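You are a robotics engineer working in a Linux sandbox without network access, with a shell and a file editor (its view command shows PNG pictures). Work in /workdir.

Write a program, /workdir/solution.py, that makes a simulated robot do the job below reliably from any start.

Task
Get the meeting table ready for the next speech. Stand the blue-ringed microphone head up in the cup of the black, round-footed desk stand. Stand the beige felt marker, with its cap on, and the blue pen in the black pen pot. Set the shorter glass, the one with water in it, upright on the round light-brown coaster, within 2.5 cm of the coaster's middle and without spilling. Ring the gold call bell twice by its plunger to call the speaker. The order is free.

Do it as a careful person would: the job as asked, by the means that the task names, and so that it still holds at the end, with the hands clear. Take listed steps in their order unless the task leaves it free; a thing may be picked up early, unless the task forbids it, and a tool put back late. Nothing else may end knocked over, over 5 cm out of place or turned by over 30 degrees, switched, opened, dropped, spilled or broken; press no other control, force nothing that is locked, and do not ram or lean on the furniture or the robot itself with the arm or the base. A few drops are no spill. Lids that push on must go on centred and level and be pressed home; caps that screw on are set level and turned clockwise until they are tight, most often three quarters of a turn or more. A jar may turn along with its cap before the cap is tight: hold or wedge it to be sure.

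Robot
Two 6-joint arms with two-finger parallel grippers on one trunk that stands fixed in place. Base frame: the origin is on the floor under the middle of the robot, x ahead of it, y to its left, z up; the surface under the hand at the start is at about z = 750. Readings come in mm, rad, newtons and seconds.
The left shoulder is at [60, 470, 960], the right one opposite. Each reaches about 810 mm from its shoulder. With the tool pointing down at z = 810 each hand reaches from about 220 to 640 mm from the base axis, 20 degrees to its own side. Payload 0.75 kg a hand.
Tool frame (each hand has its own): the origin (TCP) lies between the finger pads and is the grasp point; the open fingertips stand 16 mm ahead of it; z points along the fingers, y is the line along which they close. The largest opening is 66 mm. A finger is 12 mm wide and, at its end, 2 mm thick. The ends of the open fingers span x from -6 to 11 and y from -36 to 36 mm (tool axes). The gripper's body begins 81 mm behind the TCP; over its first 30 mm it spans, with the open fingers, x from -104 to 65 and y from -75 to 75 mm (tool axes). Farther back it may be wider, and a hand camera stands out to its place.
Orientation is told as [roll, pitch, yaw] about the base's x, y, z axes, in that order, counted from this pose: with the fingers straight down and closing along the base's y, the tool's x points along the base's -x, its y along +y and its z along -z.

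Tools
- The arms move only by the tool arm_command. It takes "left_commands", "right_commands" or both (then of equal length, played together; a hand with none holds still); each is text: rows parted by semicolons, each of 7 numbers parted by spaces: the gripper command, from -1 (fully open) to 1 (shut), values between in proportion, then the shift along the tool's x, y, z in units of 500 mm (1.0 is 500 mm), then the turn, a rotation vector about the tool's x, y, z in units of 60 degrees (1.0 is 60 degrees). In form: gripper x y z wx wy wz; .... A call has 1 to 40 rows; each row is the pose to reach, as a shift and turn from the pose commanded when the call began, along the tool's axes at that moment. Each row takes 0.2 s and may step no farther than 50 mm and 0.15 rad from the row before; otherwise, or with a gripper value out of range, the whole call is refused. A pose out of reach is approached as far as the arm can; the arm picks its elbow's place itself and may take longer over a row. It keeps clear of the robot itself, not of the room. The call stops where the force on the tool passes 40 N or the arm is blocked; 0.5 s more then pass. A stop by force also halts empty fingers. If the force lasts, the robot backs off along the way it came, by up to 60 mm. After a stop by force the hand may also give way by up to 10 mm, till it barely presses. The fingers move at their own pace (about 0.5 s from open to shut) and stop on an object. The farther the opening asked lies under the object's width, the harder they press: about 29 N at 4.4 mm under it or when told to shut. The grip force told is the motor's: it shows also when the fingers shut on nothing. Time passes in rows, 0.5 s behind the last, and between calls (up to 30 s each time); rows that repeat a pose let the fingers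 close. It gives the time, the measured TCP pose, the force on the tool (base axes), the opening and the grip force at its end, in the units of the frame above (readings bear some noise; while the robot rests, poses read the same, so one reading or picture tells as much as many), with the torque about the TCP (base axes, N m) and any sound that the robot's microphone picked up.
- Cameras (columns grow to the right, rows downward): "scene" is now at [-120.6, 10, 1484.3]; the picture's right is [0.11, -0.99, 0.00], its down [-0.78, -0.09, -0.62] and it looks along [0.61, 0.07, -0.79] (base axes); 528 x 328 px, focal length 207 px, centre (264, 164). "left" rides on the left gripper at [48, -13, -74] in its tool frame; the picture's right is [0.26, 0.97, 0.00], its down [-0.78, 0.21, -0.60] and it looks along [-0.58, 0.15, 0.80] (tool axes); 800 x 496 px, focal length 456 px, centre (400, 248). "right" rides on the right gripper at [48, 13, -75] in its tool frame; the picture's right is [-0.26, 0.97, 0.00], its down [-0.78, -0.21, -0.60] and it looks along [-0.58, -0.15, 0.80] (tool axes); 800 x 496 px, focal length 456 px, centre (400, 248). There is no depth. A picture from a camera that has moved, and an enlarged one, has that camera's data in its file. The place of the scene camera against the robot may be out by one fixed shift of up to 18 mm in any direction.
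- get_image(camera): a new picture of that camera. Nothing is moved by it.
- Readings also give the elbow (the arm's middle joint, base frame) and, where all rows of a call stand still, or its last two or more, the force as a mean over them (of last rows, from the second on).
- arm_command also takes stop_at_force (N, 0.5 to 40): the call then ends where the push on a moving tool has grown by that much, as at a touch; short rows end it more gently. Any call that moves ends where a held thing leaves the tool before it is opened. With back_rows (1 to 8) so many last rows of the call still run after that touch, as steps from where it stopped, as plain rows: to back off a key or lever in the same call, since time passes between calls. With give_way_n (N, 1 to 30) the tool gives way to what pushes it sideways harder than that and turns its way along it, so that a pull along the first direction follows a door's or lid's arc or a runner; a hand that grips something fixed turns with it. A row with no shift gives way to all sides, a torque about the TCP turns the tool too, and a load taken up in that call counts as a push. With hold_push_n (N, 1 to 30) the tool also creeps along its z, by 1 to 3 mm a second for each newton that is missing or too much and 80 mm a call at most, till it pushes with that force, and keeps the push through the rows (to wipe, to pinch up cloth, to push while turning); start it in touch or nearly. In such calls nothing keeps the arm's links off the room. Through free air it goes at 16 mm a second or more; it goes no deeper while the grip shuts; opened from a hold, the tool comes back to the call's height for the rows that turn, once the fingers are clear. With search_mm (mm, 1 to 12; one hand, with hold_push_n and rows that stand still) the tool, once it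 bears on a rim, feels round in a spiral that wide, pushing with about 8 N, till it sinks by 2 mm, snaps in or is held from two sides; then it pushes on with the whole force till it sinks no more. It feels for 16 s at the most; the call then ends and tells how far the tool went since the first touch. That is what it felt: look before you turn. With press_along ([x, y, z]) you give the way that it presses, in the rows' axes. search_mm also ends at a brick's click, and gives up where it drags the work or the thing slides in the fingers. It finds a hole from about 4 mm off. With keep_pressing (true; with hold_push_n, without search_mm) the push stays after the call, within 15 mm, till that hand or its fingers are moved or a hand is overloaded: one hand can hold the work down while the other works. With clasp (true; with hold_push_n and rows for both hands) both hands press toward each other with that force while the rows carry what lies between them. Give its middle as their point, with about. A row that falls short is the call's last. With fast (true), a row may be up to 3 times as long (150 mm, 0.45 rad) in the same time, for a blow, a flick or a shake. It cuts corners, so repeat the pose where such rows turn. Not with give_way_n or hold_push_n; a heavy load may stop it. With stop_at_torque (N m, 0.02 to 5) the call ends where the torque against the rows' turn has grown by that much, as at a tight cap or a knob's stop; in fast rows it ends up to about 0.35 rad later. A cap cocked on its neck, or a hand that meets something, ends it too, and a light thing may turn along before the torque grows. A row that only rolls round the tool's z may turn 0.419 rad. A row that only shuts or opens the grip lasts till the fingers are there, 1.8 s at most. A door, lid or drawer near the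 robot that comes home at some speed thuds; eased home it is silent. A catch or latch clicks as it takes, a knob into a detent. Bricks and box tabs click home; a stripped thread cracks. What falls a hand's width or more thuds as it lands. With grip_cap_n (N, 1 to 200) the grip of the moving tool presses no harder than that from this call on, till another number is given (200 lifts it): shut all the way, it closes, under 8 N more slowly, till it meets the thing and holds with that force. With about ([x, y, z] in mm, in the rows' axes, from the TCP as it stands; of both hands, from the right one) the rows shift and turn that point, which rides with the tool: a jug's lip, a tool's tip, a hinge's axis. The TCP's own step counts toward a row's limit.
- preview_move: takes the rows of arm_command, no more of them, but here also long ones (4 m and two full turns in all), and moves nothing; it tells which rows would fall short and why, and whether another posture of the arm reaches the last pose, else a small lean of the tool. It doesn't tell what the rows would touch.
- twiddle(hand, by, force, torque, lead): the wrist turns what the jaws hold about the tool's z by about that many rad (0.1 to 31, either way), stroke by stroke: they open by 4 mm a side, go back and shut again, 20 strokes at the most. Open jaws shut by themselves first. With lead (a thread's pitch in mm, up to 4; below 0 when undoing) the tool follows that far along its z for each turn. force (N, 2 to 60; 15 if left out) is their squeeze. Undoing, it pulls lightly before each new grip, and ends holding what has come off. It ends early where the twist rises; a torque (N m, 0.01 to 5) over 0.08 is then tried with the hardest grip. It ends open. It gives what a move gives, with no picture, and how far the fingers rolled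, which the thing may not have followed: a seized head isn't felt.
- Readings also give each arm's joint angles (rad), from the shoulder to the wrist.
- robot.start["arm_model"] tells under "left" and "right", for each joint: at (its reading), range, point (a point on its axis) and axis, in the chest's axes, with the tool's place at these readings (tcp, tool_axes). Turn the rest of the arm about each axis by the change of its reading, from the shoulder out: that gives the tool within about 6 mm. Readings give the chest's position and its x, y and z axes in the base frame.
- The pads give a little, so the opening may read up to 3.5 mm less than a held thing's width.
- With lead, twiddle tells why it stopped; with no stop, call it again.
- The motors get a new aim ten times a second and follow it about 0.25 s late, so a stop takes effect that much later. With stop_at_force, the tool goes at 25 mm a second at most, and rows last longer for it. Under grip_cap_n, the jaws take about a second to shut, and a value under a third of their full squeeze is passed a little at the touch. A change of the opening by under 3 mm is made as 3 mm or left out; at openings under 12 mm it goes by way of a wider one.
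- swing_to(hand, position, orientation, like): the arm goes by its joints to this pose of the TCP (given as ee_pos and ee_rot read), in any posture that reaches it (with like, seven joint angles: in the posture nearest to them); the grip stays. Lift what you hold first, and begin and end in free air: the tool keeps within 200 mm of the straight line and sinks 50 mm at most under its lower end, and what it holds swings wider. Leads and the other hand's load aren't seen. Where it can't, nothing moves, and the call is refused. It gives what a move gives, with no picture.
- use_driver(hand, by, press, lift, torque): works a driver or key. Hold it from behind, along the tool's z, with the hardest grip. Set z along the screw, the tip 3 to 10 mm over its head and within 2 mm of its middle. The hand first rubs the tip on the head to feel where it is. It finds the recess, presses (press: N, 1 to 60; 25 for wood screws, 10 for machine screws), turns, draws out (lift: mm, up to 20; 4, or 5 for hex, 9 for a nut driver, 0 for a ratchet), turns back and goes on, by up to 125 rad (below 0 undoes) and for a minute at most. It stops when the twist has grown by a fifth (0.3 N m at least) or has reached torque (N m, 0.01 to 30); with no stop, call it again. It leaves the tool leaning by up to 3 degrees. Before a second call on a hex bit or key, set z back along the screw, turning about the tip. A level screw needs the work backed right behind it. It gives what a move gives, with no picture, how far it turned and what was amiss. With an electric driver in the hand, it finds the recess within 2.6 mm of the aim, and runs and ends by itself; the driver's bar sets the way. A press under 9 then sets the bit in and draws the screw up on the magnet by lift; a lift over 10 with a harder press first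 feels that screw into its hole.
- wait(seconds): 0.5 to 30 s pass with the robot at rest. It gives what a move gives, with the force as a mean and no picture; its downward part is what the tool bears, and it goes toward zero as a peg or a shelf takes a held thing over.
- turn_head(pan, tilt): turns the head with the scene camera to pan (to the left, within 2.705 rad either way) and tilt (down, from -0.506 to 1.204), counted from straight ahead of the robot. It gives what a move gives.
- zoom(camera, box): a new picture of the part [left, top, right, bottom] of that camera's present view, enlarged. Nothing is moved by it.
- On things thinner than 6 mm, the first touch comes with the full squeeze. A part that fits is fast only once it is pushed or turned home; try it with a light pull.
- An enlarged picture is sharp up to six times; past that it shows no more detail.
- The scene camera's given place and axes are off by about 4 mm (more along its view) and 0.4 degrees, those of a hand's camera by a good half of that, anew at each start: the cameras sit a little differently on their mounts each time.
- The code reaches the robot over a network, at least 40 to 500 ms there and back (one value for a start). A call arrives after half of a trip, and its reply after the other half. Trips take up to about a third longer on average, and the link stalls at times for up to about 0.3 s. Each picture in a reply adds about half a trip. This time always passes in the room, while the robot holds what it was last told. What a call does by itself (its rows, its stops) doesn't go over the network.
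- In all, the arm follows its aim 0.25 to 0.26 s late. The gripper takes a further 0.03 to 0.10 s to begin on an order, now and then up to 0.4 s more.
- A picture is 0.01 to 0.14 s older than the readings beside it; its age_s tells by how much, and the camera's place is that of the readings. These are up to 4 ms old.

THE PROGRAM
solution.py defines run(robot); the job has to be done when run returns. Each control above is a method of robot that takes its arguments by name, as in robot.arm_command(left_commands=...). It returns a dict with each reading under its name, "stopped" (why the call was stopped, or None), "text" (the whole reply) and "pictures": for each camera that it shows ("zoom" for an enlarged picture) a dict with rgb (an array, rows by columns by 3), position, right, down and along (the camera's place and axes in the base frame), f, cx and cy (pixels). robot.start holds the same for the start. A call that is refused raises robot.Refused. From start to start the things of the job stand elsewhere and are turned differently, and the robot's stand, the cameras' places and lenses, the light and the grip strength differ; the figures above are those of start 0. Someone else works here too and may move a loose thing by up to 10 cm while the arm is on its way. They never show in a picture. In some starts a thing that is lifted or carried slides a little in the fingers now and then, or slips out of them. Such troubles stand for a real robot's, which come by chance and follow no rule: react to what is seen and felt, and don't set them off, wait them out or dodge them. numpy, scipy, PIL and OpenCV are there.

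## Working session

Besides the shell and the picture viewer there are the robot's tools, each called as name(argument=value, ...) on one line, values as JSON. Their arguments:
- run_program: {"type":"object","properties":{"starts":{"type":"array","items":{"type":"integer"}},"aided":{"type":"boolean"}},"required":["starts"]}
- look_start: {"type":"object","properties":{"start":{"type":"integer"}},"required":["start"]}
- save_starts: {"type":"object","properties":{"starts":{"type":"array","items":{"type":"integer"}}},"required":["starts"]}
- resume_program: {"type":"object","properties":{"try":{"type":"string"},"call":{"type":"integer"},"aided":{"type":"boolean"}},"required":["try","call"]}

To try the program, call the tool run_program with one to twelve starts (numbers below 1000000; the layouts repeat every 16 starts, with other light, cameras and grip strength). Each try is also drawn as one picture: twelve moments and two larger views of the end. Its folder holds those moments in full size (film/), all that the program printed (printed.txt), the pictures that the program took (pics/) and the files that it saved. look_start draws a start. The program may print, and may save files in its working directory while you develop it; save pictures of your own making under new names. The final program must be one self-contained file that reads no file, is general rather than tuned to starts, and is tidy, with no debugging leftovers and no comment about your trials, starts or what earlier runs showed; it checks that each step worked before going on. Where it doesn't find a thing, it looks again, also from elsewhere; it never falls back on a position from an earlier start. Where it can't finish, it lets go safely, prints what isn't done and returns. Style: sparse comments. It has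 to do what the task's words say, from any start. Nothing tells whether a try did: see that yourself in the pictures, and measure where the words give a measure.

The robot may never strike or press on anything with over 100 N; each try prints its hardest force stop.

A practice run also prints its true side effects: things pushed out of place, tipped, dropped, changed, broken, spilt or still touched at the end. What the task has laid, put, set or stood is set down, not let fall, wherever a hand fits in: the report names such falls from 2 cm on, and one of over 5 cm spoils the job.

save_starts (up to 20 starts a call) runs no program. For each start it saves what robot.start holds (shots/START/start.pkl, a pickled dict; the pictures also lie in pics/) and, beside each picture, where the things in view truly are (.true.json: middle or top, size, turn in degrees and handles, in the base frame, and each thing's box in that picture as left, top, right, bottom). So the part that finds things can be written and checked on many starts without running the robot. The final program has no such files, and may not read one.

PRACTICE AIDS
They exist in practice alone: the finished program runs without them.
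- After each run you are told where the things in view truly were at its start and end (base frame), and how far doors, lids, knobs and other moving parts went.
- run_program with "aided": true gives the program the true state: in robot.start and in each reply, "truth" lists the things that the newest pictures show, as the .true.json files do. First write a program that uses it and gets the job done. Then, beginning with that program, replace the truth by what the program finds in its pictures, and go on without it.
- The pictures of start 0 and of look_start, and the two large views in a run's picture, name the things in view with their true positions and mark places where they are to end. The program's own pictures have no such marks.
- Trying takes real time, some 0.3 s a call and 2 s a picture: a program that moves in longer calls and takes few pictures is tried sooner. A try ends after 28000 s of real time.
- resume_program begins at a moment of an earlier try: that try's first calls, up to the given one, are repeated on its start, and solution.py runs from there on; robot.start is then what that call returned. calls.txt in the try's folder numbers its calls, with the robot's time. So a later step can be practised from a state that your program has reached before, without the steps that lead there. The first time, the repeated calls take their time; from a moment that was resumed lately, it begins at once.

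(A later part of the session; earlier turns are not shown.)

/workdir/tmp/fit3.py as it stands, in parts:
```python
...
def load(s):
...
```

run_program(starts=[83,84,85,130,131,132,133,146,139,140,141,142])

```text
start 83: the program ran to its end; ended at 751 s after 364 calls; force stops 0; side effects: none; picture: runs/030_start83/film.png
truly, at the start (base frame, mm): blue-ringed microphone middle [349.0, -296.0, 770.0], turned 91.0 degrees; cup of the desk stand top [550.0, -280.0, 770.0], turned 0.0 degrees; felt marker middle [511.0, 143.0, 758.0], turned -79.0 degrees; pen middle [546.0, -143.0, 755.0], turned 128.0 degrees; water glass middle [332.0, -81.0, 810.0], turned 88.0 degrees; coaster middle [391.0, 33.0, 753.0], turned -113.0 degrees; bell plunger middle [650.0, -150.0, 809.0], slid to -0.0 (shut 0.0, open 6.0); mobile phone middle [355.0, 158.0, 755.0], turned 3.0 degrees; phone stopwatch key middle [416.0, 161.0, 761.0], slid to -0.0 (shut 0.0, open 1.0); marker cap middle [454.0, 133.0, 760.0], turned -79.0 degrees; blue microphone switch middle [347.0, -307.0, 789.0], slid to -0.0 (shut 0.0, open 10.0); pen pot middle [530.0, 20.0, 799.0], turned 0.0 degrees; blue microphone's battery cap middle [240.0, -310.0, 764.0], turned 91.0 degrees; microphone desk stand middle [550.0, -280.0, 797.0], turned 0.0 degrees; call bell middle [650.0, -150.0, 773.0], turned 0.0 degrees; wooden gavel middle [646.0, 80.0, 786.0], turned 0.0 degrees
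truly, at the end (base frame, mm): blue-ringed microphone middle [551.0, -280.0, 898.0], turned 122.0 degrees; cup of the desk stand top [550.0, -280.0, 770.0], turned 0.0 degrees; felt marker middle [550.0, 9.0, 816.0], turned 86.0 degrees; pen pot top [530.0, 20.0, 754.0], turned 0.0 degrees; pen middle [544.0, 44.0, 823.0], turned 57.0 degrees; water glass middle [391.0, 31.0, 816.0], turned 88.0 degrees; coaster middle [391.0, 33.0, 753.0], turned -113.0 degrees; bell plunger middle [650.0, -150.0, 809.0], slid to -0.0 (shut 0.0, open 6.0); mobile phone middle [355.0, 158.0, 755.0], turned 3.0 degrees; microphone desk stand middle [550.0, -280.0, 797.0], turned 0.0 degrees
truly, parts that move: bell plunger slides from 0 (shut) to 6 (open) mm: -0 at the start, -0 to 6 on the way, -0 at the end; phone stopwatch key slides from 0 (shut) to 1 (open) mm: -0 at the start, -0 to -0 on the way, -0 at the end; blue microphone switch slides from 0 (shut) to 10 (open) mm: -0 at the start, -0 to -0 on the way, -0 at the end; speech length dial turns from 0 (shut) to 180 (open) degrees: 0 at the start, 0 to 0 on the way, 0 at the end
pen: the right arm was stopped in row 9 (right hand): the held thing left the tool; the commanded pose is now the measured one
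The table is ready.

start 84: the program ran to its end; ended at 505 s after 329 calls; force stops 0; side effects: none; picture: runs/030_start84/film.png
truly, at the start (base frame, mm): blue-ringed microphone middle [349.0, -246.0, 770.0], turned 91.0 degrees; cup of the desk stand top [550.0, -230.0, 770.0], turned 0.0 degrees; felt marker middle [511.0, 193.0, 758.0], turned -79.0 degrees; pen middle [516.0, -90.0, 755.0], turned -138.0 degrees; water glass middle [391.0, -94.0, 810.0], turned 42.0 degrees; coaster middle [420.0, 66.0, 753.0], turned -3.0 degrees; bell plunger middle [650.0, -100.0, 809.0], slid to -0.0 (shut 0.0, open 6.0); blue microphone switch middle [347.0, -257.0, 789.0], slid to -0.0 (shut 0.0, open 10.0); blue microphone's battery cap middle [240.0, -260.0, 764.0], turned 91.0 degrees; mobile phone middle [355.0, 208.0, 755.0], turned 3.0 degrees; phone stopwatch key middle [416.0, 211.0, 761.0], slid to -0.0 (shut 0.0, open 1.0); marker cap middle [454.0, 183.0, 760.0], turned -79.0 degrees; pen pot middle [530.0, 70.0, 799.0], turned 0.0 degrees; microphone desk stand middle [550.0, -230.0, 797.0], turned 0.0 degrees
truly, at the end (base frame, mm): blue-ringed microphone middle [550.0, -230.0, 898.0], turned 117.0 degrees; cup of the desk stand top [550.0, -230.0, 770.0], turned 0.0 degrees; felt marker middle [542.0, 49.0, 817.0], turned 106.0 degrees; water glass middle [420.0, 68.0, 816.0], turned 62.0 degrees; coaster middle [420.0, 66.0, 753.0], turned -3.0 degrees; bell plunger middle [650.0, -100.0, 809.0], slid to -0.0 (shut 0.0, open 6.0); mobile phone middle [355.0, 208.0, 755.0], turned 3.0 degrees; agenda middle [420.0, -750.0, 750.0], its own corners [[322.0, -833.0, 751.0], [531.0, -815.0, 750.0], [518.0, -667.0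, 750.0], [309.0, -685.0, 750.0]], 100% lying open
truly, parts that move: bell plunger slides from 0 (shut) to 6 (open) mm: -0 at the start, -0 to 6 on the way, -0 at the end; blue microphone switch slides from 0 (shut) to 10 (open) mm: -0 at the start, -0 to -0 on the way, -0 at the end; phone stopwatch key slides from 0 (shut) to 1 (open) mm: -0 at the start, -0 to -0 on the way, -0 at the end
The table is ready.

start 85: the program ran to its end; ended at 574 s after 335 calls; force stops 0; side effects: none; picture: runs/030_start85/film.png
truly, at the start (base frame, mm): blue-ringed microphone middle [349.0, -246.0, 770.0], turned 91.0 degrees; cup of the desk stand top [550.0, -230.0, 770.0], turned 0.0 degrees; felt marker middle [511.0, 193.0, 758.0], turned -79.0 degrees; pen pot top [530.0, 70.0, 754.0], turned 0.0 degrees; pen middle [555.0, -65.0, 755.0], turned 82.0 degrees; water glass middle [343.0, -127.0, 810.0], turned 104.0 degrees; coaster middle [419.0, 34.0, 753.0], turned 90.0 degrees; bell plunger middle [650.0, -100.0, 809.0], slid to -0.0 (shut 0.0, open 6.0); blue microphone switch middle [347.0, -257.0, 789.0], slid to -0.0 (shut 0.0, open 10.0); mobile phone middle [355.0, 208.0, 755.0], turned 3.0 degrees; pen pot middle [530.0, 70.0, 799.0], turned 0.0 degrees; phone stopwatch key middle [416.0, 211.0, 761.0], slid to -0.0 (shut 0.0, open 1.0); marker cap middle [454.0, 183.0, 760.0], turned -79.0 degrees; blue microphone's battery cap middle [240.0, -260.0, 764.0], turned 91.0 degrees; microphone desk stand middle [550.0, -230.0, 797.0], turned 0.0 degrees; call bell middle [650.0, -100.0, 773.0], turned 0.0 degrees
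truly, at the end (base frame, mm): blue-ringed microphone middle [552.0, -229.0, 898.0], turned 127.0 degrees; cup of the desk stand top [550.0, -230.0, 770.0], turned 0.0 degrees; felt marker middle [530.0, 47.0, 817.0], turned 107.0 degrees; pen middle [552.0, 85.0, 824.0], turned -157.0 degrees; water glass middle [421.0, 37.0, 816.0], turned 104.0 degrees; coaster middle [419.0, 34.0, 753.0], turned 90.0 degrees; mobile phone middle [355.0, 208.0, 755.0], turned 3.0 degrees; agenda middle [420.0, -750.0, 750.0], its own corners [[322.0, -833.0, 751.0], [531.0, -815.0, 750.0], [518.0, -667.0, 750.0], [309.0, -685.0, 750.0]], 100% lying open
truly, parts that move: bell plunger slides from 0 (shut) to 6 (open) mm: -0 at the start, -0 to 6 on the way, -0 at the end; blue microphone switch slides from 0 (shut) to 10 (open) mm: -0 at the start, -0 to -0 on the way, -0 at the end; phone stopwatch key slides from 0 (shut) to 1 (open) mm: -0 at the start, -0 to -0 on the way, -0 at the end
The table is ready.

start 130: the program ran to its end; ended at 525 s after 338 calls; force stops 0; side effects: none; picture: runs/030_start130/film.png
truly, at the start (base frame, mm): blue-ringed microphone middle [349.0, -246.0, 770.0], turned 91.0 degrees; cup of the desk stand top [550.0, -230.0, 770.0], turned 0.0 degrees; felt marker middle [511.0, 193.0, 758.0], turned -79.0 degrees; pen pot top [440.0, 78.0, 754.0], turned -97.0 degrees; pen middle [555.0, -66.0, 755.0], turned -89.0 degrees; water glass middle [351.0, -24.0, 810.0], turned 23.0 degrees; coaster middle [321.0, 105.0, 753.0], turned -178.0 degrees; bell plunger middle [650.0, -100.0, 809.0], slid to -0.0 (shut 0.0, open 6.0); blue microphone switch middle [347.0, -257.0, 789.0], slid to -0.0 (shut 0.0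, open 10.0); pen pot middle [440.0, 78.0, 799.0], turned -97.0 degrees; blue microphone's battery cap middle [240.0, -260.0, 764.0], turned 91.0 degrees; mobile phone middle [355.0, 208.0, 755.0], turned 3.0 degrees; phone stopwatch key middle [416.0, 211.0, 761.0], slid to -0.0 (shut 0.0, open 1.0); marker cap middle [454.0, 183.0, 760.0], turned -79.0 degrees; microphone desk stand middle [550.0, -230.0, 797.0], turned 0.0 degrees; call bell middle [650.0, -100.0, 773.0], turned 0.0 degrees
truly, at the end (base frame, mm): blue-ringed microphone middle [551.0, -229.0, 898.0], turned 130.0 degrees; cup of the desk stand top [550.0, -230.0, 770.0], turned 0.0 degrees; felt marker middle [454.0, 57.0, 832.0], turned 84.0 degrees; pen pot top [440.0, 78.0, 754.0], turned -96.0 degrees; pen middle [433.0, 102.0, 824.0], turned 94.0 degrees; water glass middle [316.0, 99.0, 816.0], turned 70.0 degrees; coaster middle [321.0, 105.0, 753.0], turned -178.0 degrees; mobile phone middle [355.0, 208.0, 755.0], turned 3.0 degrees; agenda middle [420.0, -750.0, 750.0], its own corners [[322.0, -833.0, 751.0], [531.0, -815.0, 750.0], [518.0, -667.0, 750.0], [309.0, -685.0, 750.0]], 100% lying open
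truly, parts that move: bell plunger slides from 0 (shut) to 6 (open) mm: -0 at the start, -0 to 5.5 on the way, -0 at the end; blue microphone switch slides from 0 (shut) to 10 (open) mm: -0 at the start, -0 to -0 on the way, -0 at the end; phone stopwatch key slides from 0 (shut) to 1 (open) mm: -0 at the start, -0 to -0 on the way, -0 at the end
The table is ready.

start 131: the program ran to its end; ended at 588 s after 342 calls; force stops 0; side effects: none; picture: runs/030_start131/film.png
truly, at the start (base frame, mm): blue-ringed microphone middle [349.0, -296.0, 770.0], turned 91.0 degrees; cup of the desk stand top [550.0, -280.0, 770.0], turned 0.0 degrees; felt marker middle [511.0, 143.0, 758.0], turned -79.0 degrees; pen pot top [530.0, 20.0, 754.0], turned 0.0 degrees; pen middle [546.0, -143.0, 755.0], turned 128.0 degrees; water glass middle [332.0, -81.0, 810.0], turned 88.0 degrees; coaster middle [391.0, 33.0, 753.0], turned -113.0 degrees; mobile phone middle [355.0, 158.0, 755.0], turned 3.0 degrees; phone stopwatch key middle [416.0, 161.0, 761.0], slid to -0.0 (shut 0.0, open 1.0); marker cap middle [454.0, 133.0, 760.0], turned -79.0 degrees; pen pot middle [530.0, 20.0, 799.0], turned 0.0 degrees; microphone desk stand middle [550.0, -280.0, 797.0], turned 0.0 degrees; blue microphone's battery cap middle [240.0, -310.0, 764.0], turned 91.0 degrees; call bell middle [650.0, -150.0, 773.0], turned 0.0 degrees; wooden gavel middle [646.0, 80.0, 786.0], turned 0.0 degrees; sound block middle [720.0, 78.0, 764.0], turned 0.0 degrees
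truly, at the end (base frame, mm): blue-ringed microphone middle [551.0, -280.0, 898.0], turned 117.0 degrees; cup of the desk stand top [550.0, -280.0, 770.0], turned 0.0 degrees; felt marker middle [515.0, 9.0, 816.0], turned 95.0 degrees; pen pot top [530.0, 20.0, 754.0], turned 0.0 degrees; pen middle [544.0, 43.0, 824.0], turned 63.0 degrees; water glass middle [392.0, 31.0, 816.0], turned 89.0 degrees; coaster middle [391.0, 33.0, 753.0], turned -113.0 degrees; bell plunger middle [650.0, -150.0, 809.0], slid to -0.0 (shut 0.0, open 6.0); mobile phone middle [355.0, 158.0, 755.0], turned 3.0 degrees; microphone desk stand middle [550.0, -280.0, 798.0], turned 0.0 degrees
truly, parts that move: phone stopwatch key slides from 0 (shut) to 1 (open) mm: -0 at the start, -0 to -0 on the way, -0 at the end; bell plunger slides from 0 (shut) to 6 (open) mm: -0 at the start, -0 to 5.7 on the way, -0 at the end; blue microphone switch slides from 0 (shut) to 10 (open) mm: -0 at the start, -0 to -0 on the way, -0 at the end
The table is ready.

start 132: the program ran to its end; ended at 537 s after 315 calls; force stops 0; side effects: none; picture: runs/030_start132/film.png
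truly, at the start (base frame, mm): blue-ringed microphone middle [349.0, -246.0, 770.0], turned 91.0 degrees; cup of the desk stand top [550.0, -230.0, 770.0], turned 0.0 degrees; felt marker middle [511.0, 193.0, 758.0], turned -79.0 degrees; pen pot top [530.0, 70.0, 754.0], turned 0.0 degrees; pen middle [516.0, -90.0, 755.0], turned -138.0 degrees; water glass middle [391.0, -94.0, 810.0], turned 42.0 degrees; coaster middle [420.0, 66.0, 753.0], turned -3.0 degrees; bell plunger middle [650.0, -100.0, 809.0], slid to -0.0 (shut 0.0, open 6.0); blue microphone switch middle [347.0, -257.0, 789.0], slid to -0.0 (shut 0.0, open 10.0); phone stopwatch key middle [416.0, 211.0, 761.0], slid to -0.0 (shut 0.0, open 1.0); marker cap middle [454.0, 183.0, 760.0], turned -79.0 degrees; mobile phone middle [355.0, 208.0, 755.0], turned 3.0 degrees; pen pot middle [530.0, 70.0, 799.0], turned 0.0 degrees; blue microphone's battery cap middle [240.0, -260.0, 764.0], turned 91.0 degrees; microphone desk stand middle [550.0, -230.0, 797.0], turned 0.0 degrees; wooden gavel middle [646.0, 130.0, 786.0], turned 0.0 degrees
truly, at the end (base frame, mm): blue-ringed microphone middle [550.0, -229.0, 898.0], turned 116.0 degrees; cup of the desk stand top [550.0, -230.0, 770.0], turned 0.0 degrees; water glass middle [420.0, 66.0, 816.0], turned 62.0 degrees; coaster middle [420.0, 66.0, 753.0], turned -3.0 degrees; mobile phone middle [355.0, 208.0, 755.0], turned 3.0 degrees; agenda middle [420.0, -750.0, 750.0], its own corners [[322.0, -833.0, 751.0], [531.0, -815.0, 750.0], [518.0, -667.0, 750.0], [309.0, -685.0, 750.0]], 100% lying open
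truly, parts that move: bell plunger slides from 0 (shut) to 6 (open) mm: -0 at the start, -0 to 6 on the way, -0 at the end; blue microphone switch slides from 0 (shut) to 10 (open) mm: -0 at the start, -0 to -0 on the way, -0 at the end; phone stopwatch key slides from 0 (shut) to 1 (open) mm: -0 at the start, -0 to -0 on the way, -0 at the end
The table is ready.

start 133: the program ran to its end; ended at 590 s after 335 calls; force stops 0; side effects: none; picture: runs/030_start133/film.png
truly, at the start (base frame, mm): blue-ringed microphone middle [349.0, -246.0, 770.0], turned 91.0 degrees; cup of the desk stand top [550.0, -230.0, 770.0], turned 0.0 degrees; felt marker middle [511.0, 193.0, 758.0], turned -79.0 degrees; pen middle [555.0, -65.0, 755.0], turned 82.0 degrees; water glass middle [343.0, -127.0, 810.0], turned 104.0 degrees; coaster middle [419.0, 34.0, 753.0], turned 90.0 degrees; bell plunger middle [650.0, -100.0, 809.0], slid to -0.0 (shut 0.0, open 6.0); blue microphone switch middle [347.0, -257.0, 789.0], slid to -0.0 (shut 0.0, open 10.0); blue microphone's battery cap middle [240.0, -260.0, 764.0], turned 91.0 degrees; mobile phone middle [355.0, 208.0, 755.0], turned 3.0 degrees; phone stopwatch key middle [416.0, 211.0, 761.0], slid to -0.0 (shut 0.0, open 1.0); marker cap middle [454.0, 183.0, 760.0], turned -79.0 degrees; microphone desk stand middle [550.0, -230.0, 797.0], turned 0.0 degrees; pen pot middle [530.0, 70.0, 799.0], turned 0.0 degrees; call bell middle [650.0, -100.0, 773.0], turned 0.0 degrees
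truly, at the end (base frame, mm): blue-ringed microphone middle [551.0, -230.0, 898.0], turned 117.0 degrees; cup of the desk stand top [550.0, -230.0, 770.0], turned 0.0 degrees; felt marker middle [551.0, 58.0, 816.0], turned 91.0 degrees; pen middle [543.0, 95.0, 824.0], turned -123.0 degrees; water glass middle [422.0, 36.0, 816.0], turned 103.0 degrees; coaster middle [419.0, 34.0, 753.0], turned 90.0 degrees; bell plunger middle [650.0, -100.0, 809.0], slid to -0.0 (shut 0.0, open 6.0); blue microphone switch middle [561.0, -249.0, 896.0], slid to -0.0 (shut 0.0, open 10.0); mobile phone middle [355.0, 208.0, 755.0], turned 3.0 degrees; agenda middle [420.0, -750.0, 750.0], its own corners [[322.0, -833.0, 751.0], [531.0, -815.0, 750.0], [518.0, -667.0, 750.0], [309.0, -685.0, 750.0]], 100% lying open
truly, parts that move: bell plunger slides from 0 (shut) to 6 (open) mm: -0 at the start, -0 to 6 on the way, -0 at the end; blue microphone switch slides from 0 (shut) to 10 (open) mm: -0 at the start, -0 to -0 on the way, -0 at the end; phone stopwatch key slides from 0 (shut) to 1 (open) mm: -0 at the start, -0 to -0 on the way, -0 at the end
The table is ready.

start 146: the program ran to its end; ended at 609 s after 324 calls; force stops 0; side effects: none; picture: runs/030_start146/film.png
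truly, at the start (base frame, mm): blue-ringed microphone middle [349.0, -246.0, 770.0], turned 91.0 degrees; cup of the desk stand top [550.0, -230.0, 770.0], turned 0.0 degrees; felt marker middle [511.0, 193.0, 758.0], turned -79.0 degrees; pen pot top [440.0, 78.0, 754.0], turned -97.0 degrees; pen middle [555.0, -66.0, 755.0], turned -89.0 degrees; water glass middle [351.0, -24.0, 810.0], turned 23.0 degrees; coaster middle [321.0, 105.0, 753.0], turned -178.0 degrees; bell plunger middle [650.0, -100.0, 809.0], slid to -0.0 (shut 0.0, open 6.0); pen pot middle [440.0, 78.0, 799.0], turned -97.0 degrees; mobile phone middle [355.0, 208.0, 755.0], turned 3.0 degrees; phone stopwatch key middle [416.0, 211.0, 761.0], slid to -0.0 (shut 0.0, open 1.0); marker cap middle [454.0, 183.0, 760.0], turned -79.0 degrees; blue microphone switch middle [347.0, -257.0, 789.0], slid to -0.0 (shut 0.0, open 10.0); blue microphone's battery cap middle [240.0, -260.0, 764.0], turned 91.0 degrees; wooden gavel middle [646.0, 130.0, 786.0], turned 0.0 degrees; microphone desk stand middle [550.0, -230.0, 797.0], turned 0.0 degrees
truly, at the end (base frame, mm): blue-ringed microphone middle [550.0, -230.0, 898.0], turned 128.0 degrees; cup of the desk stand top [550.0, -230.0, 770.0], turned 0.0 degrees; felt marker middle [437.0, 52.0, 832.0], turned 97.0 degrees; pen pot top [440.0, 78.0, 754.0], turned -96.0 degrees; pen middle [456.0, 99.0, 823.0], turned 48.0 degrees; water glass middle [317.0, 98.0, 816.0], turned 67.0 degrees; coaster middle [321.0, 104.0, 753.0], turned -178.0 degrees; mobile phone middle [355.0, 208.0, 755.0], turned 3.0 degrees; agenda middle [420.0, -750.0, 750.0], its own corners [[322.0, -833.0, 751.0], [531.0, -815.0, 750.0], [518.0, -667.0, 750.0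], [309.0, -685.0, 750.0]], 100% lying open
truly, parts that move: bell plunger slides from 0 (shut) to 6 (open) mm: -0 at the start, -0 to 6 on the way, -0 at the end; phone stopwatch key slides from 0 (shut) to 1 (open) mm: -0 at the start, -0 to -0 on the way, -0 at the end; blue microphone switch slides from 0 (shut) to 10 (open) mm: -0 at the start, -0 to -0 on the way, -0 at the end; speech length dial turns from 0 (shut) to 180 (open) degrees: 0 at the start, 0 to 0 on the way, 0 at the end
The table is ready.

start 139: the program ran to its end; ended at 576 s after 337 calls; force stops 0; side effects: none; picture: runs/030_start139/film.png
truly, at the start (base frame, mm): blue-ringed microphone middle [349.0, -296.0, 770.0], turned 91.0 degrees; cup of the desk stand top [550.0, -280.0, 770.0], turned 0.0 degrees; felt marker middle [511.0, 143.0, 758.0], turned -79.0 degrees; pen pot top [530.0, 20.0, 754.0], turned 0.0 degrees; pen middle [564.0, -134.0, 755.0], turned -102.0 degrees; water glass middle [311.0, -84.0, 810.0], turned -16.0 degrees; coaster middle [344.0, 35.0, 753.0], turned 158.0 degrees; bell plunger middle [650.0, -150.0, 809.0], slid to -0.0 (shut 0.0, open 6.0); blue microphone switch middle [347.0, -307.0, 789.0], slid to -0.0 (shut 0.0, open 10.0); mobile phone middle [355.0, 158.0, 755.0], turned 3.0 degrees; phone stopwatch key middle [416.0, 161.0, 761.0], slid to -0.0 (shut 0.0, open 1.0); marker cap middle [454.0, 133.0, 760.0], turned -79.0 degrees; blue microphone's battery cap middle [240.0, -310.0, 764.0], turned 91.0 degrees; pen pot middle [530.0, 20.0, 799.0], turned 0.0 degrees; microphone desk stand middle [550.0, -280.0, 797.0], turned 0.0 degrees; call bell middle [650.0, -150.0, 773.0], turned 0.0 degrees
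truly, at the end (base frame, mm): blue-ringed microphone middle [550.0, -279.0, 898.0], turned 117.0 degrees; cup of the desk stand top [550.0, -280.0, 770.0], turned 0.0 degrees; felt marker middle [533.0, 38.0, 816.0], turned 77.0 degrees; pen pot top [530.0, 20.0, 754.0], turned 0.0 degrees; pen middle [544.0, -3.0, 823.0], turned -56.0 degrees; water glass middle [344.0, 36.0, 816.0], turned -16.0 degrees; coaster middle [344.0, 35.0, 753.0], turned 158.0 degrees; bell plunger middle [650.0, -150.0, 809.0], slid to -0.0 (shut 0.0, open 6.0); mobile phone middle [355.0, 158.0, 755.0], turned 3.0 degrees; microphone desk stand middle [550.0, -280.0, 798.0], turned 0.0 degrees
truly, parts that move: bell plunger slides from 0 (shut) to 6 (open) mm: -0 at the start, -0 to 6 on the way, -0 at the end; blue microphone switch slides from 0 (shut) to 10 (open) mm: -0 at the start, -0 to -0 on the way, -0 at the end; phone stopwatch key slides from 0 (shut) to 1 (open) mm: -0 at the start, -0 to -0 on the way, -0 at the end; speech length dial turns from 0 (shut) to 180 (open) degrees: 0 at the start, 0 to 0 on the way, 0 at the end
The table is ready.

start 140: the program ran to its end; ended at 635 s after 326 calls; force stops 0; side effects: none; picture: runs/030_start140/film.png
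truly, at the start (base frame, mm): blue-ringed microphone middle [349.0, -246.0, 770.0], turned 91.0 degrees; cup of the desk stand top [550.0, -230.0, 770.0], turned 0.0 degrees; felt marker middle [511.0, 193.0, 758.0], turned -79.0 degrees; pen pot top [530.0, 70.0, 754.0], turned 0.0 degrees; pen middle [531.0, -98.0, 755.0], turned -138.0 degrees; water glass middle [340.0, -66.0, 810.0], turned 162.0 degrees; coaster middle [415.0, 61.0, 753.0], turned 92.0 degrees; bell plunger middle [650.0, -100.0, 809.0], slid to -0.0 (shut 0.0, open 6.0); blue microphone switch middle [347.0, -257.0, 789.0], slid to -0.0 (shut 0.0, open 10.0); blue microphone's battery cap middle [240.0, -260.0, 764.0], turned 91.0 degrees; mobile phone middle [355.0, 208.0, 755.0], turned 3.0 degrees; phone stopwatch key middle [416.0, 211.0, 761.0], slid to -0.0 (shut 0.0, open 1.0); marker cap middle [454.0, 183.0, 760.0], turned -79.0 degrees; pen pot middle [530.0, 70.0, 799.0], turned 0.0 degrees; microphone desk stand middle [550.0, -230.0, 797.0], turned 0.0 degrees
truly, at the end (base frame, mm): blue-ringed microphone middle [552.0, -230.0, 898.0], turned 117.0 degrees; cup of the desk stand top [550.0, -230.0, 770.0], turned 0.0 degrees; felt marker middle [523.0, 87.0, 816.0], turned 109.0 degrees; pen middle [554.0, 57.0, 823.0], turned -42.0 degrees; water glass middle [418.0, 63.0, 816.0], turned 151.0 degrees; coaster middle [415.0, 61.0, 753.0], turned 92.0 degrees; mobile phone middle [355.0, 208.0, 755.0], turned 3.0 degrees; agenda middle [420.0, -750.0, 750.0], its own corners [[322.0, -833.0, 751.0], [531.0, -815.0, 750.0], [518.0, -667.0, 750.0], [309.0, -685.0, 750.0]], 100% lying open; marker cap middle [523.0, 89.0, 874.0], turned 109.0 degrees
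truly, parts that move: bell plunger slides from 0 (shut) to 6 (open) mm: -0 at the start, -0 to 6 on the way, -0 at the end; blue microphone switch slides from 0 (shut) to 10 (open) mm: -0 at the start, -0 to -0 on the way, -0 at the end; phone stopwatch key slides from 0 (shut) to 1 (open) mm: -0 at the start, -0 to -0 on the way, -0 at the end
The table is ready.

start 141: the program ran to its end; ended at 586 s after 344 calls; force stops 0; side effects: none; picture: runs/030_start141/film.png
truly, at the start (base frame, mm): blue-ringed microphone middle [349.0, -246.0, 770.0], turned 91.0 degrees; cup of the desk stand top [550.0, -230.0, 770.0], turned 0.0 degrees; felt marker middle [511.0, 193.0, 758.0], turned -79.0 degrees; pen pot top [530.0, 70.0, 754.0], turned 0.0 degrees; pen middle [508.0, -10.0, 755.0], turned -3.0 degrees; water glass middle [422.0, -150.0, 810.0], turned -1.0 degrees; coaster middle [361.0, 16.0, 753.0], turned -172.0 degrees; bell plunger middle [650.0, -100.0, 809.0], slid to -0.0 (shut 0.0, open 6.0); blue microphone switch middle [347.0, -257.0, 789.0], slid to -0.0 (shut 0.0, open 10.0); mobile phone middle [355.0, 208.0, 755.0], turned 3.0 degrees; blue microphone's battery cap middle [240.0, -260.0, 764.0], turned 91.0 degrees; phone stopwatch key middle [416.0, 211.0, 761.0], slid to -0.0 (shut 0.0, open 1.0); marker cap middle [454.0, 183.0, 760.0], turned -79.0 degrees; pen pot middle [530.0, 70.0, 799.0], turned 0.0 degrees; microphone desk stand middle [550.0, -230.0, 797.0], turned 0.0 degrees
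truly, at the end (base frame, mm): blue-ringed microphone middle [551.0, -228.0, 898.0], turned 77.0 degrees; cup of the desk stand top [550.0, -230.0, 770.0], turned 0.0 degrees; felt marker middle [519.0, 89.0, 816.0], turned 105.0 degrees; pen middle [544.0, 47.0, 823.0], turned 125.0 degrees; water glass middle [363.0, 19.0, 816.0], turned -1.0 degrees; coaster middle [361.0, 16.0, 753.0], turned -172.0 degrees; mobile phone middle [355.0, 208.0, 755.0], turned 3.0 degrees; marker cap middle [512.0, 100.0, 873.0], turned 105.0 degrees; agenda middle [420.0, -750.0, 750.0], its own corners [[322.0, -833.0, 751.0], [531.0, -815.0, 750.0], [518.0, -667.0, 750.0], [309.0, -685.0, 750.0]], 100% lying open
truly, parts that move: bell plunger slides from 0 (shut) to 6 (open) mm: -0 at the start, -0 to 6 on the way, -0 at the end; blue microphone switch slides from 0 (shut) to 10 (open) mm: -0 at the start, -0 to -0 on the way, -0 at the end; phone stopwatch key slides from 0 (shut) to 1 (open) mm: -0 at the start, -0 to -0 on the way, -0 at the end; speech length dial turns from 0 (shut) to 180 (open) degrees: 0 at the start, 0 to 0 on the way, 0 at the end
The table is ready.

start 142: the program ran to its end; ended at 714 s after 346 calls; force stops 0; side effects: none; picture: runs/030_start142/film.png
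truly, at the start (base frame, mm): blue-ringed microphone middle [349.0, -296.0, 770.0], turned 91.0 degrees; cup of the desk stand top [550.0, -280.0, 770.0], turned 0.0 degrees; felt marker middle [511.0, 143.0, 758.0], turned -79.0 degrees; pen pot top [530.0, 20.0, 754.0], turned 0.0 degrees; pen middle [463.0, -176.0, 755.0], turned 5.0 degrees; water glass middle [485.0, -85.0, 810.0], turned -92.0 degrees; coaster middle [361.0, 24.0, 753.0], turned 132.0 degrees; bell plunger middle [650.0, -150.0, 809.0], slid to -0.0 (shut 0.0, open 6.0); mobile phone middle [355.0, 158.0, 755.0], turned 3.0 degrees; phone stopwatch key middle [416.0, 161.0, 761.0], slid to -0.0 (shut 0.0, open 1.0); marker cap middle [454.0, 133.0, 760.0], turned -79.0 degrees; pen pot middle [530.0, 20.0, 799.0], turned 0.0 degrees; blue microphone switch middle [347.0, -307.0, 789.0], slid to -0.0 (shut 0.0, open 10.0); blue microphone's battery cap middle [240.0, -310.0, 764.0], turned 91.0 degrees; microphone desk stand middle [550.0, -280.0, 797.0], turned 0.0 degrees; wooden gavel middle [646.0, 80.0, 786.0], turned 0.0 degrees
truly, at the end (base frame, mm): blue-ringed microphone middle [552.0, -280.0, 898.0], turned 119.0 degrees; cup of the desk stand top [550.0, -280.0, 770.0], turned 0.0 degrees; pen pot top [530.0, 20.0, 754.0], turned 0.0 degrees; pen middle [553.0, 8.0, 824.0], turned 155.0 degrees; water glass middle [358.0, 24.0, 816.0], turned -92.0 degrees; coaster middle [361.0, 24.0, 753.0], turned 132.0 degrees; bell plunger middle [654.0, -147.0, 809.0], slid to -0.0 (shut 0.0, open 6.0); mobile phone middle [355.0, 158.0, 755.0], turned 3.0 degrees; microphone desk stand middle [550.0, -280.0, 797.0], turned 0.0 degrees
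truly, parts that move: bell plunger slides from 0 (shut) to 6 (open) mm: -0 at the start, -0 to 6 on the way, -0 at the end; phone stopwatch key slides from 0 (shut) to 1 (open) mm: -0 at the start, -0 to -0 on the way, -0 at the end; blue microphone switch slides from 0 (shut) to 10 (open) mm: -0 at the start, -0 to -0 on the way, -0 at the end
The table is ready.
```

```bash
cd /workdir && cat dev/t_last.py; ls runs | grep ^030; python dev/t_last.py runs/030_start84 runs/030_start132 runs/030_start142 runs/030_start130 runs/030_start146 runs/030_start83; for s in 83 142 130 146; do echo "== $s"; cat runs/030_start$s/printed.txt; done; ls runs/030_start130 runs/030_start130/film
```

```text
import sys,glob,json,cv2,numpy as np
ims=[]
for run in sys.argv[1:]:
    best=None
    for f in sorted(glob.glob(f'/workdir/runs/{run}/pics/*zoom*.json'))[-6:]:
        if 'true' in f: continue
        d=json.load(open(f)); im=cv2.imread(f[:-5]+'.png')
        R=np.array([d['right'],d['down'],d['along']]); y=20 if int(run.split('start')[1])%16 in (3,6,7,11,14) else 70
        c=R@(np.array([530+50*(int(run.split('start')[1])%16==6),y,830.])-d['position']); uv=d['f']*c[:2]/c[2]+[d['cx'],d['cy']]
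        m=min(uv[0],im.shape[1]-uv[0],uv[1],im.shape[0]-uv[1])
        if best is None or m>best[0]: best=(m,im,f)
    im=best[1].copy(); cv2.putText(im,run,(4,16),0,.55,(0,255,255),1,cv2.LINE_AA); ims.append(im)
ims+=[ims[0]*0]*(-len(ims)%3)
cv2.imwrite('/workdir/tmp/m.png',np.vstack([np.hstack(ims[i:i+3]) for i in range(0,len(ims),3)]))
030_start130
030_start131
030_start132
030_start133
030_start139
030_start140
030_start141
030_start142
030_start146
030_start83
030_start84
030_start85
== 83
pen: the right arm was stopped in row 9 (right hand): the held thing left the tool; the commanded pose is now the measured one
The table is ready.
== 142
The table is ready.
== 130
The table is ready.
== 146
The table is ready.
runs/030_start130:
calls.txt
film
film.png
pics
printed.txt
solution.py

runs/030_start130/film:
00_0s.png
01_21s.png
02_41s.png
03_75s.png
04_98s.png
05_144s.png
06_181s.png
07_214s.png
08_302s.png
09_378s.png
10_443s.png
11_525s.pngTraceback (most recent call last):
  File "/workdir/dev/t_last.py", line 12, in <module>
    im=best[1].copy(); cv2.putText(im,run,(4,16),0,.55,(0,255,255),1,cv2.LINE_AA); ims.append(im)
       ~~~~^^^
TypeError: 'NoneType' object is not subscriptable
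```

View /workdir/runs/030_start130/film.png

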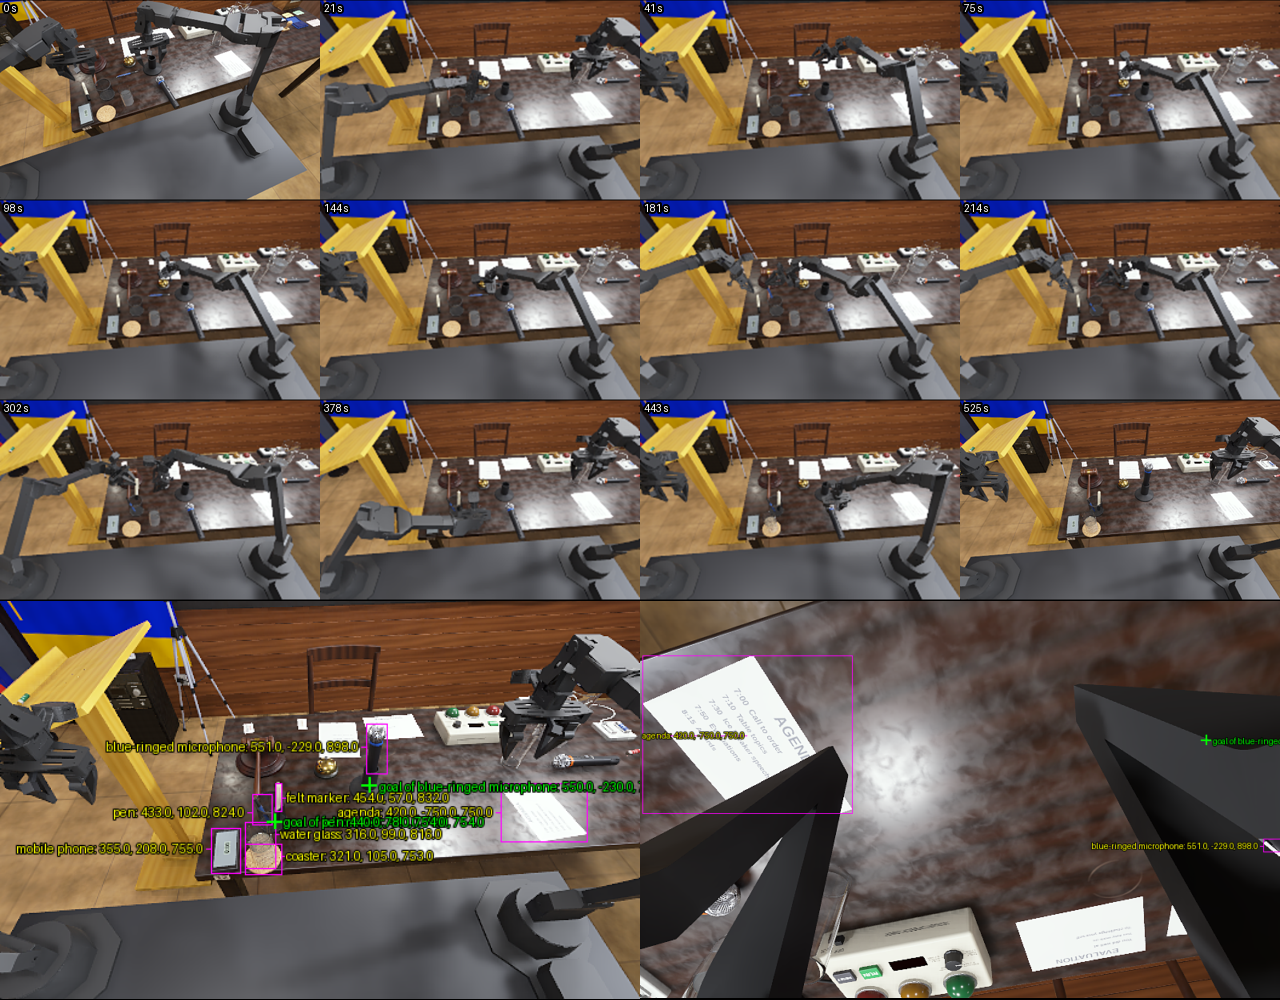

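```bash
cd /workdir && python dev/t_last.py 030_start84 030_start132 030_start142 030_start130 030_start146 030_start83; ls runs/030_start130/pics | tail -30; grep -h "felt marker middle" -r runs/*start{2,18,34,50,66,82,98,114}/*.txt 2>/dev/null | head
```

```text
353_left.json
353_left.png
354_zoom.json
354_zoom.png
355_zoom.json
355_zoom.png
361_left.json
361_left.png
362_zoom.json
362_zoom.png
363_zoom.json
363_zoom.png
368_zoom.json
368_zoom.png
369_zoom.json
369_zoom.png
370_zoom.json
370_zoom.png
371_zoom.json
371_zoom.png
372_zoom.json
372_zoom.png
373_zoom.json
373_zoom.png
374_zoom.json
374_zoom.png
375_zoom.json
375_zoom.png
376_zoom.json
376_zoom.png
```

View /workdir/tmp/m.png

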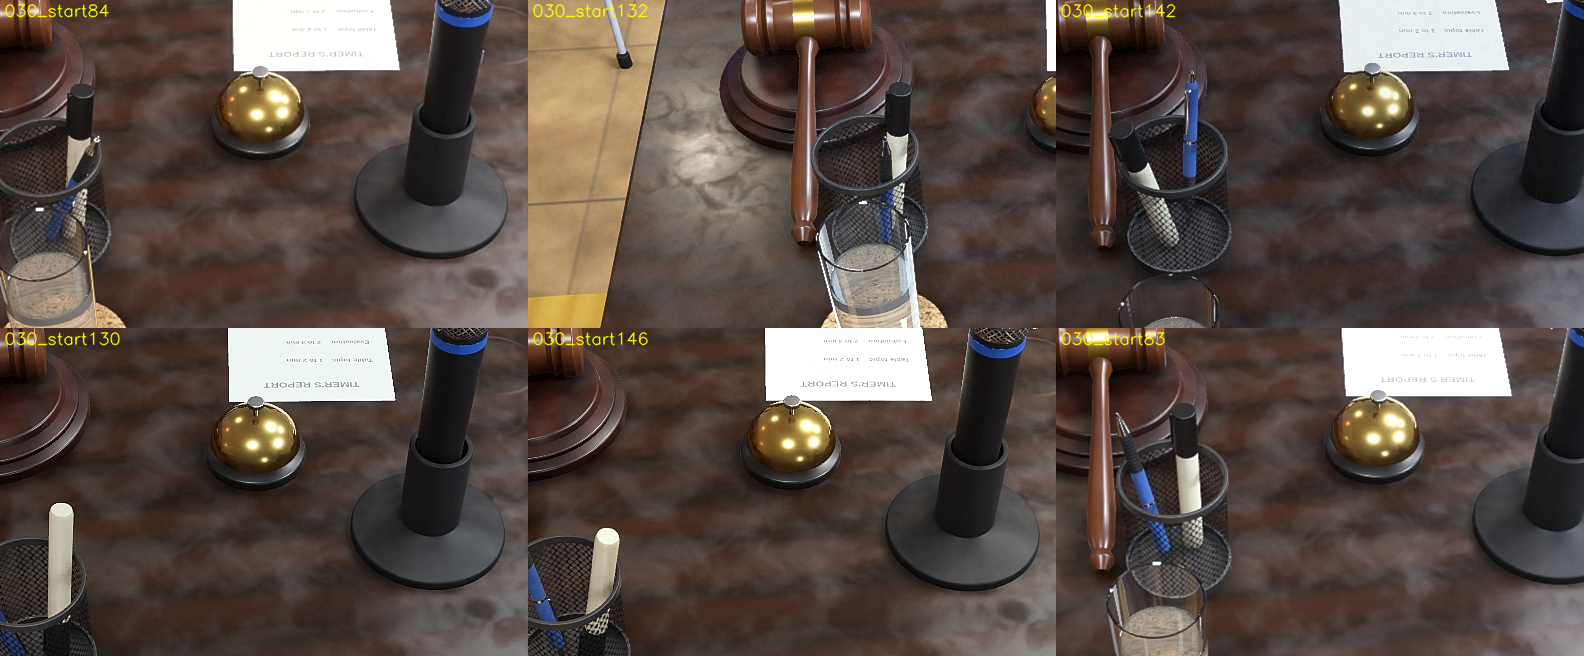

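```bash
cd /workdir && grep -n -i -E "left the tool|stopped|thud" runs/030_start83/calls.txt | cut -c1-220 | head -20; echo; sed -n 1,5p runs/030_start83/calls.txt | cut -c1-200; echo; for s in 83 84 85 130 131 132 133 146 139 140 141 142; do echo "$s: $(grep -c -i -E 'click|ring|ding' runs/030_start$s/calls.txt)"; done; grep -n -E "def ring|def .*bell" solution.py
```

```text
1 1.9 s swing_to
2 3.9 s swing_to
3 5.4 s turn_head
4 7.0 s wait
5 7.4 s get_image

83: 0
84: 0
85: 0
130: 0
131: 0
132: 0
133: 0
146: 0
139: 0
140: 0
141: 0
142: 0
1513:    def ring(self, route):
```

View /workdir/runs/030_start83/film.png

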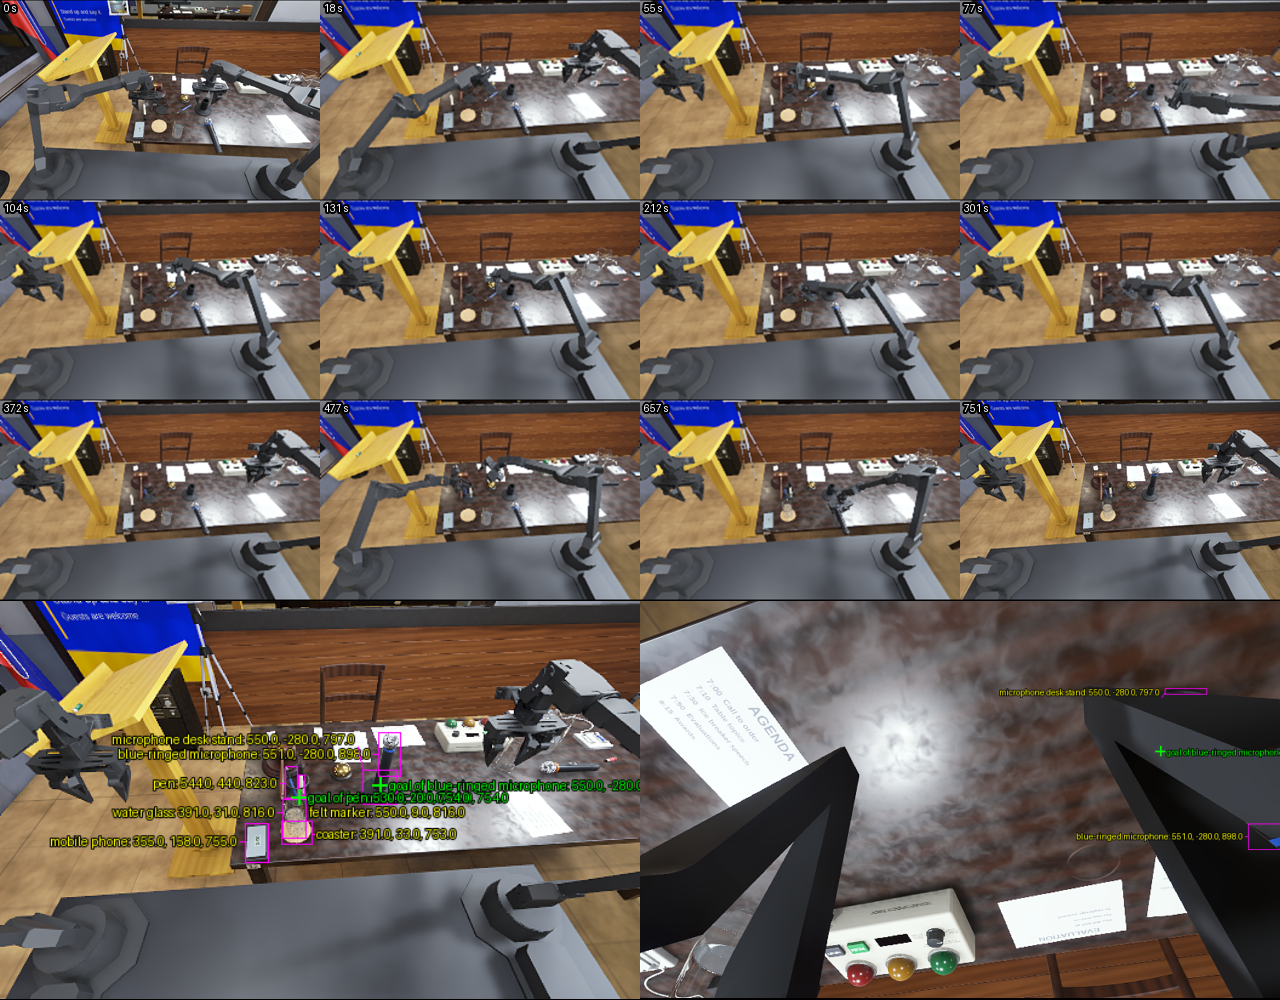

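```bash
cd /workdir && sed -n 1505,1585p solution.py; md5sum solution.py runs/030_start142/solution.py
```

```text
        arm.rest()
        for stage in (1, 2):
            self.confirm(shape, self.look(self.things[shape].at(shape.length / 2), [arm]))
            poses = [batch[route.index] for batch in approaches(self.things[shape])[0]]
            self.way_out[arm] = poses[:stage]
            arm.reach(poses[1], within=2.5 if stage == 1 else 1.2)
        return poses[2]

    def ring(self, route):
        arm = route.arm
        touch = self.approach(BELL, route)
        while self.rings < 2:
            arm.reach(touch + UP * 8, within=1.8)
            before = self.rings
            arm.heard.clear()
            try:
                for depth in (10, 13, 16):
                    arm.glide(touch + UP * -depth, 6, free=False)
                    sunk = touch.p[2] - arm.pose.p[2]
                    if (arm.heard and sunk > 5.5) or sunk > 11:
                        break
                arm.glide(touch + UP * 10)
            finally:
                self.rings += sum(sound.count("click") for sound in arm.heard)
            if self.rings == before:
                raise Setback("the bell did not ring")

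    def pick(self, shape, route):
        arm = route.arm
        grip = self.approach(shape, route)
        self.missed.append(grip)
        arm.glide(grip.toward(arm.pose, 0.25), 8)
        arm.reach(grip, within=1.8, step=5)
        if norm(arm.pose.p - grip.p) > 7:
            raise Setback(f"the fingers were held up before the {shape.name}")
        if shape is PEN:
            # So thin a thing is only gripped below its middle if the fingertips touch the table.
            arm.grip(2 * PEN.widest + 6)
            grip = rod_grasps(self.things[PEN], arm.opening, clearance=-2.0)[0][route.index]
            arm.glide(grip, 5, free=False)
            arm.rest()
        try:
            self.narrowest = arm.grip(0)
        except Setback:
            arm.grip(OPENING[shape])
            raise
        self.origin, self.bend = (self.things.pop(shape), arm.pose), np.sign(arm.q[4])
        arm.held = centred(self.origin[0].moved(arm.pose.inverse()))
        self.check_grip(arm)
        self.missed.pop()
        self.taken.add(shape)
        self.placed.discard(shape)
        self.way_out[arm] = [aloft(arm.pose, OPEN)]
        arm.glide(arm.pose + UP * 32, 6)
        self.check_grip(arm)
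        if shape is not GLASS:
            arm.glide(aloft(arm.pose, OPEN, arm.held), 12)
        elif self.glass_slide(arm):
            self.put_back(arm)
            raise Setback("the glass slid in the fingers")
        self.way_out[arm] = []

    def carry(self, arm, stops):
        """Takes the glass along in short moves, and lifts it again wherever it has slid."""
        raised = 0
        for stop in stops:
            start = arm.pose + UP * -raised
            for share in np.linspace(0, 1, int(norm(stop.p - start.p) / 30 + 0.9) + 1)[1:]:
                arm.glide(start.toward(stop, share) + UP * raised)
                slide = self.glass_slide(arm)
                if slide:
                    raised += slide
                    arm.glide(arm.pose + UP * slide, 6)

    def lower(self, arm, goal, heights):
        """Steps down toward a pose; gives the height over it at which the hand was held up, or None."""
        for height in heights:
            before, target = arm.pose.p[2], goal + UP * height
            arm.glide(target, 6, free=False)
            asked, went = before - target.p[2], before - arm.pose.p[2]
            if asked - went > 3.5 and went < 0.3 * asked or asked - went > 9:
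2c420d4fd271dc0efbe8b1eff3f10944  solution.py
2c420d4fd271dc0efbe8b1eff3f10944  runs/030_start142/solution.py
```

```bash
cd /workdir && python - <<'E'
import glob,json,cv2,numpy as np
ims=[]
for f in sorted(glob.glob('runs/030_start142/pics/*.json')):
    if 'true' in f: continue
    d=json.load(open(f)); 
    if d['position'][2]<1400: continue
    im=cv2.imread(f[:-5]+'.png')
    if 'zoom' not in f: continue
    R=np.array([d['right'],d['down'],d['along']])
    c=R@(np.array([650,-150,785.])-d['position']); uv=d['f']*c[:2]/c[2]+[d['cx'],d['cy']]
    r=d['f']*55/c[2]
    if min(uv[0],im.shape[1]-uv[0],uv[1],im.shape[0]-uv[1])<r*.7: continue
    s=80/r
    M=np.array([[s,0,80-s*uv[0]],[0,s,80-s*uv[1]]])
    t=cv2.warpAffine(im,M,(160,160))
    cv2.drawMarker(t,(80,80),(0,255,0),cv2.MARKER_CROSS,14)
    cv2.putText(t,f.split('/')[-1][:3],(2,14),0,.5,(0,255,255),1,cv2.LINE_AA); ims.append(t)
print(len(ims))
ims+=[ims[0]*0]*(-len(ims)%8)
cv2.imwrite('tmp/bell142.png',np.vstack([np.hstack(ims[i:i+8]) for i in range(0,len(ims),8)]))
E
```

```text
21
```

View /workdir/tmp/bell142.png

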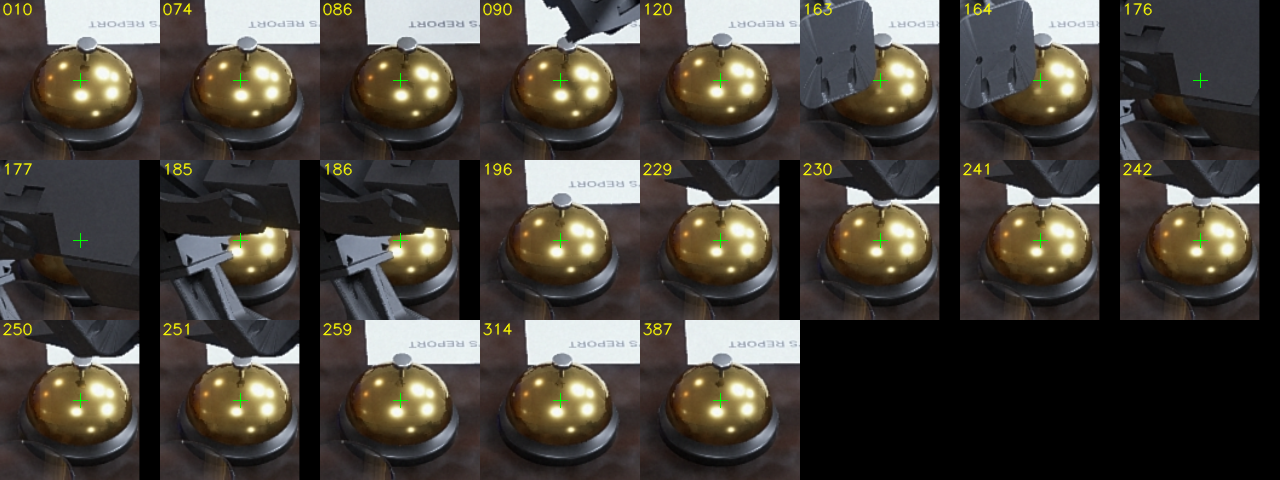

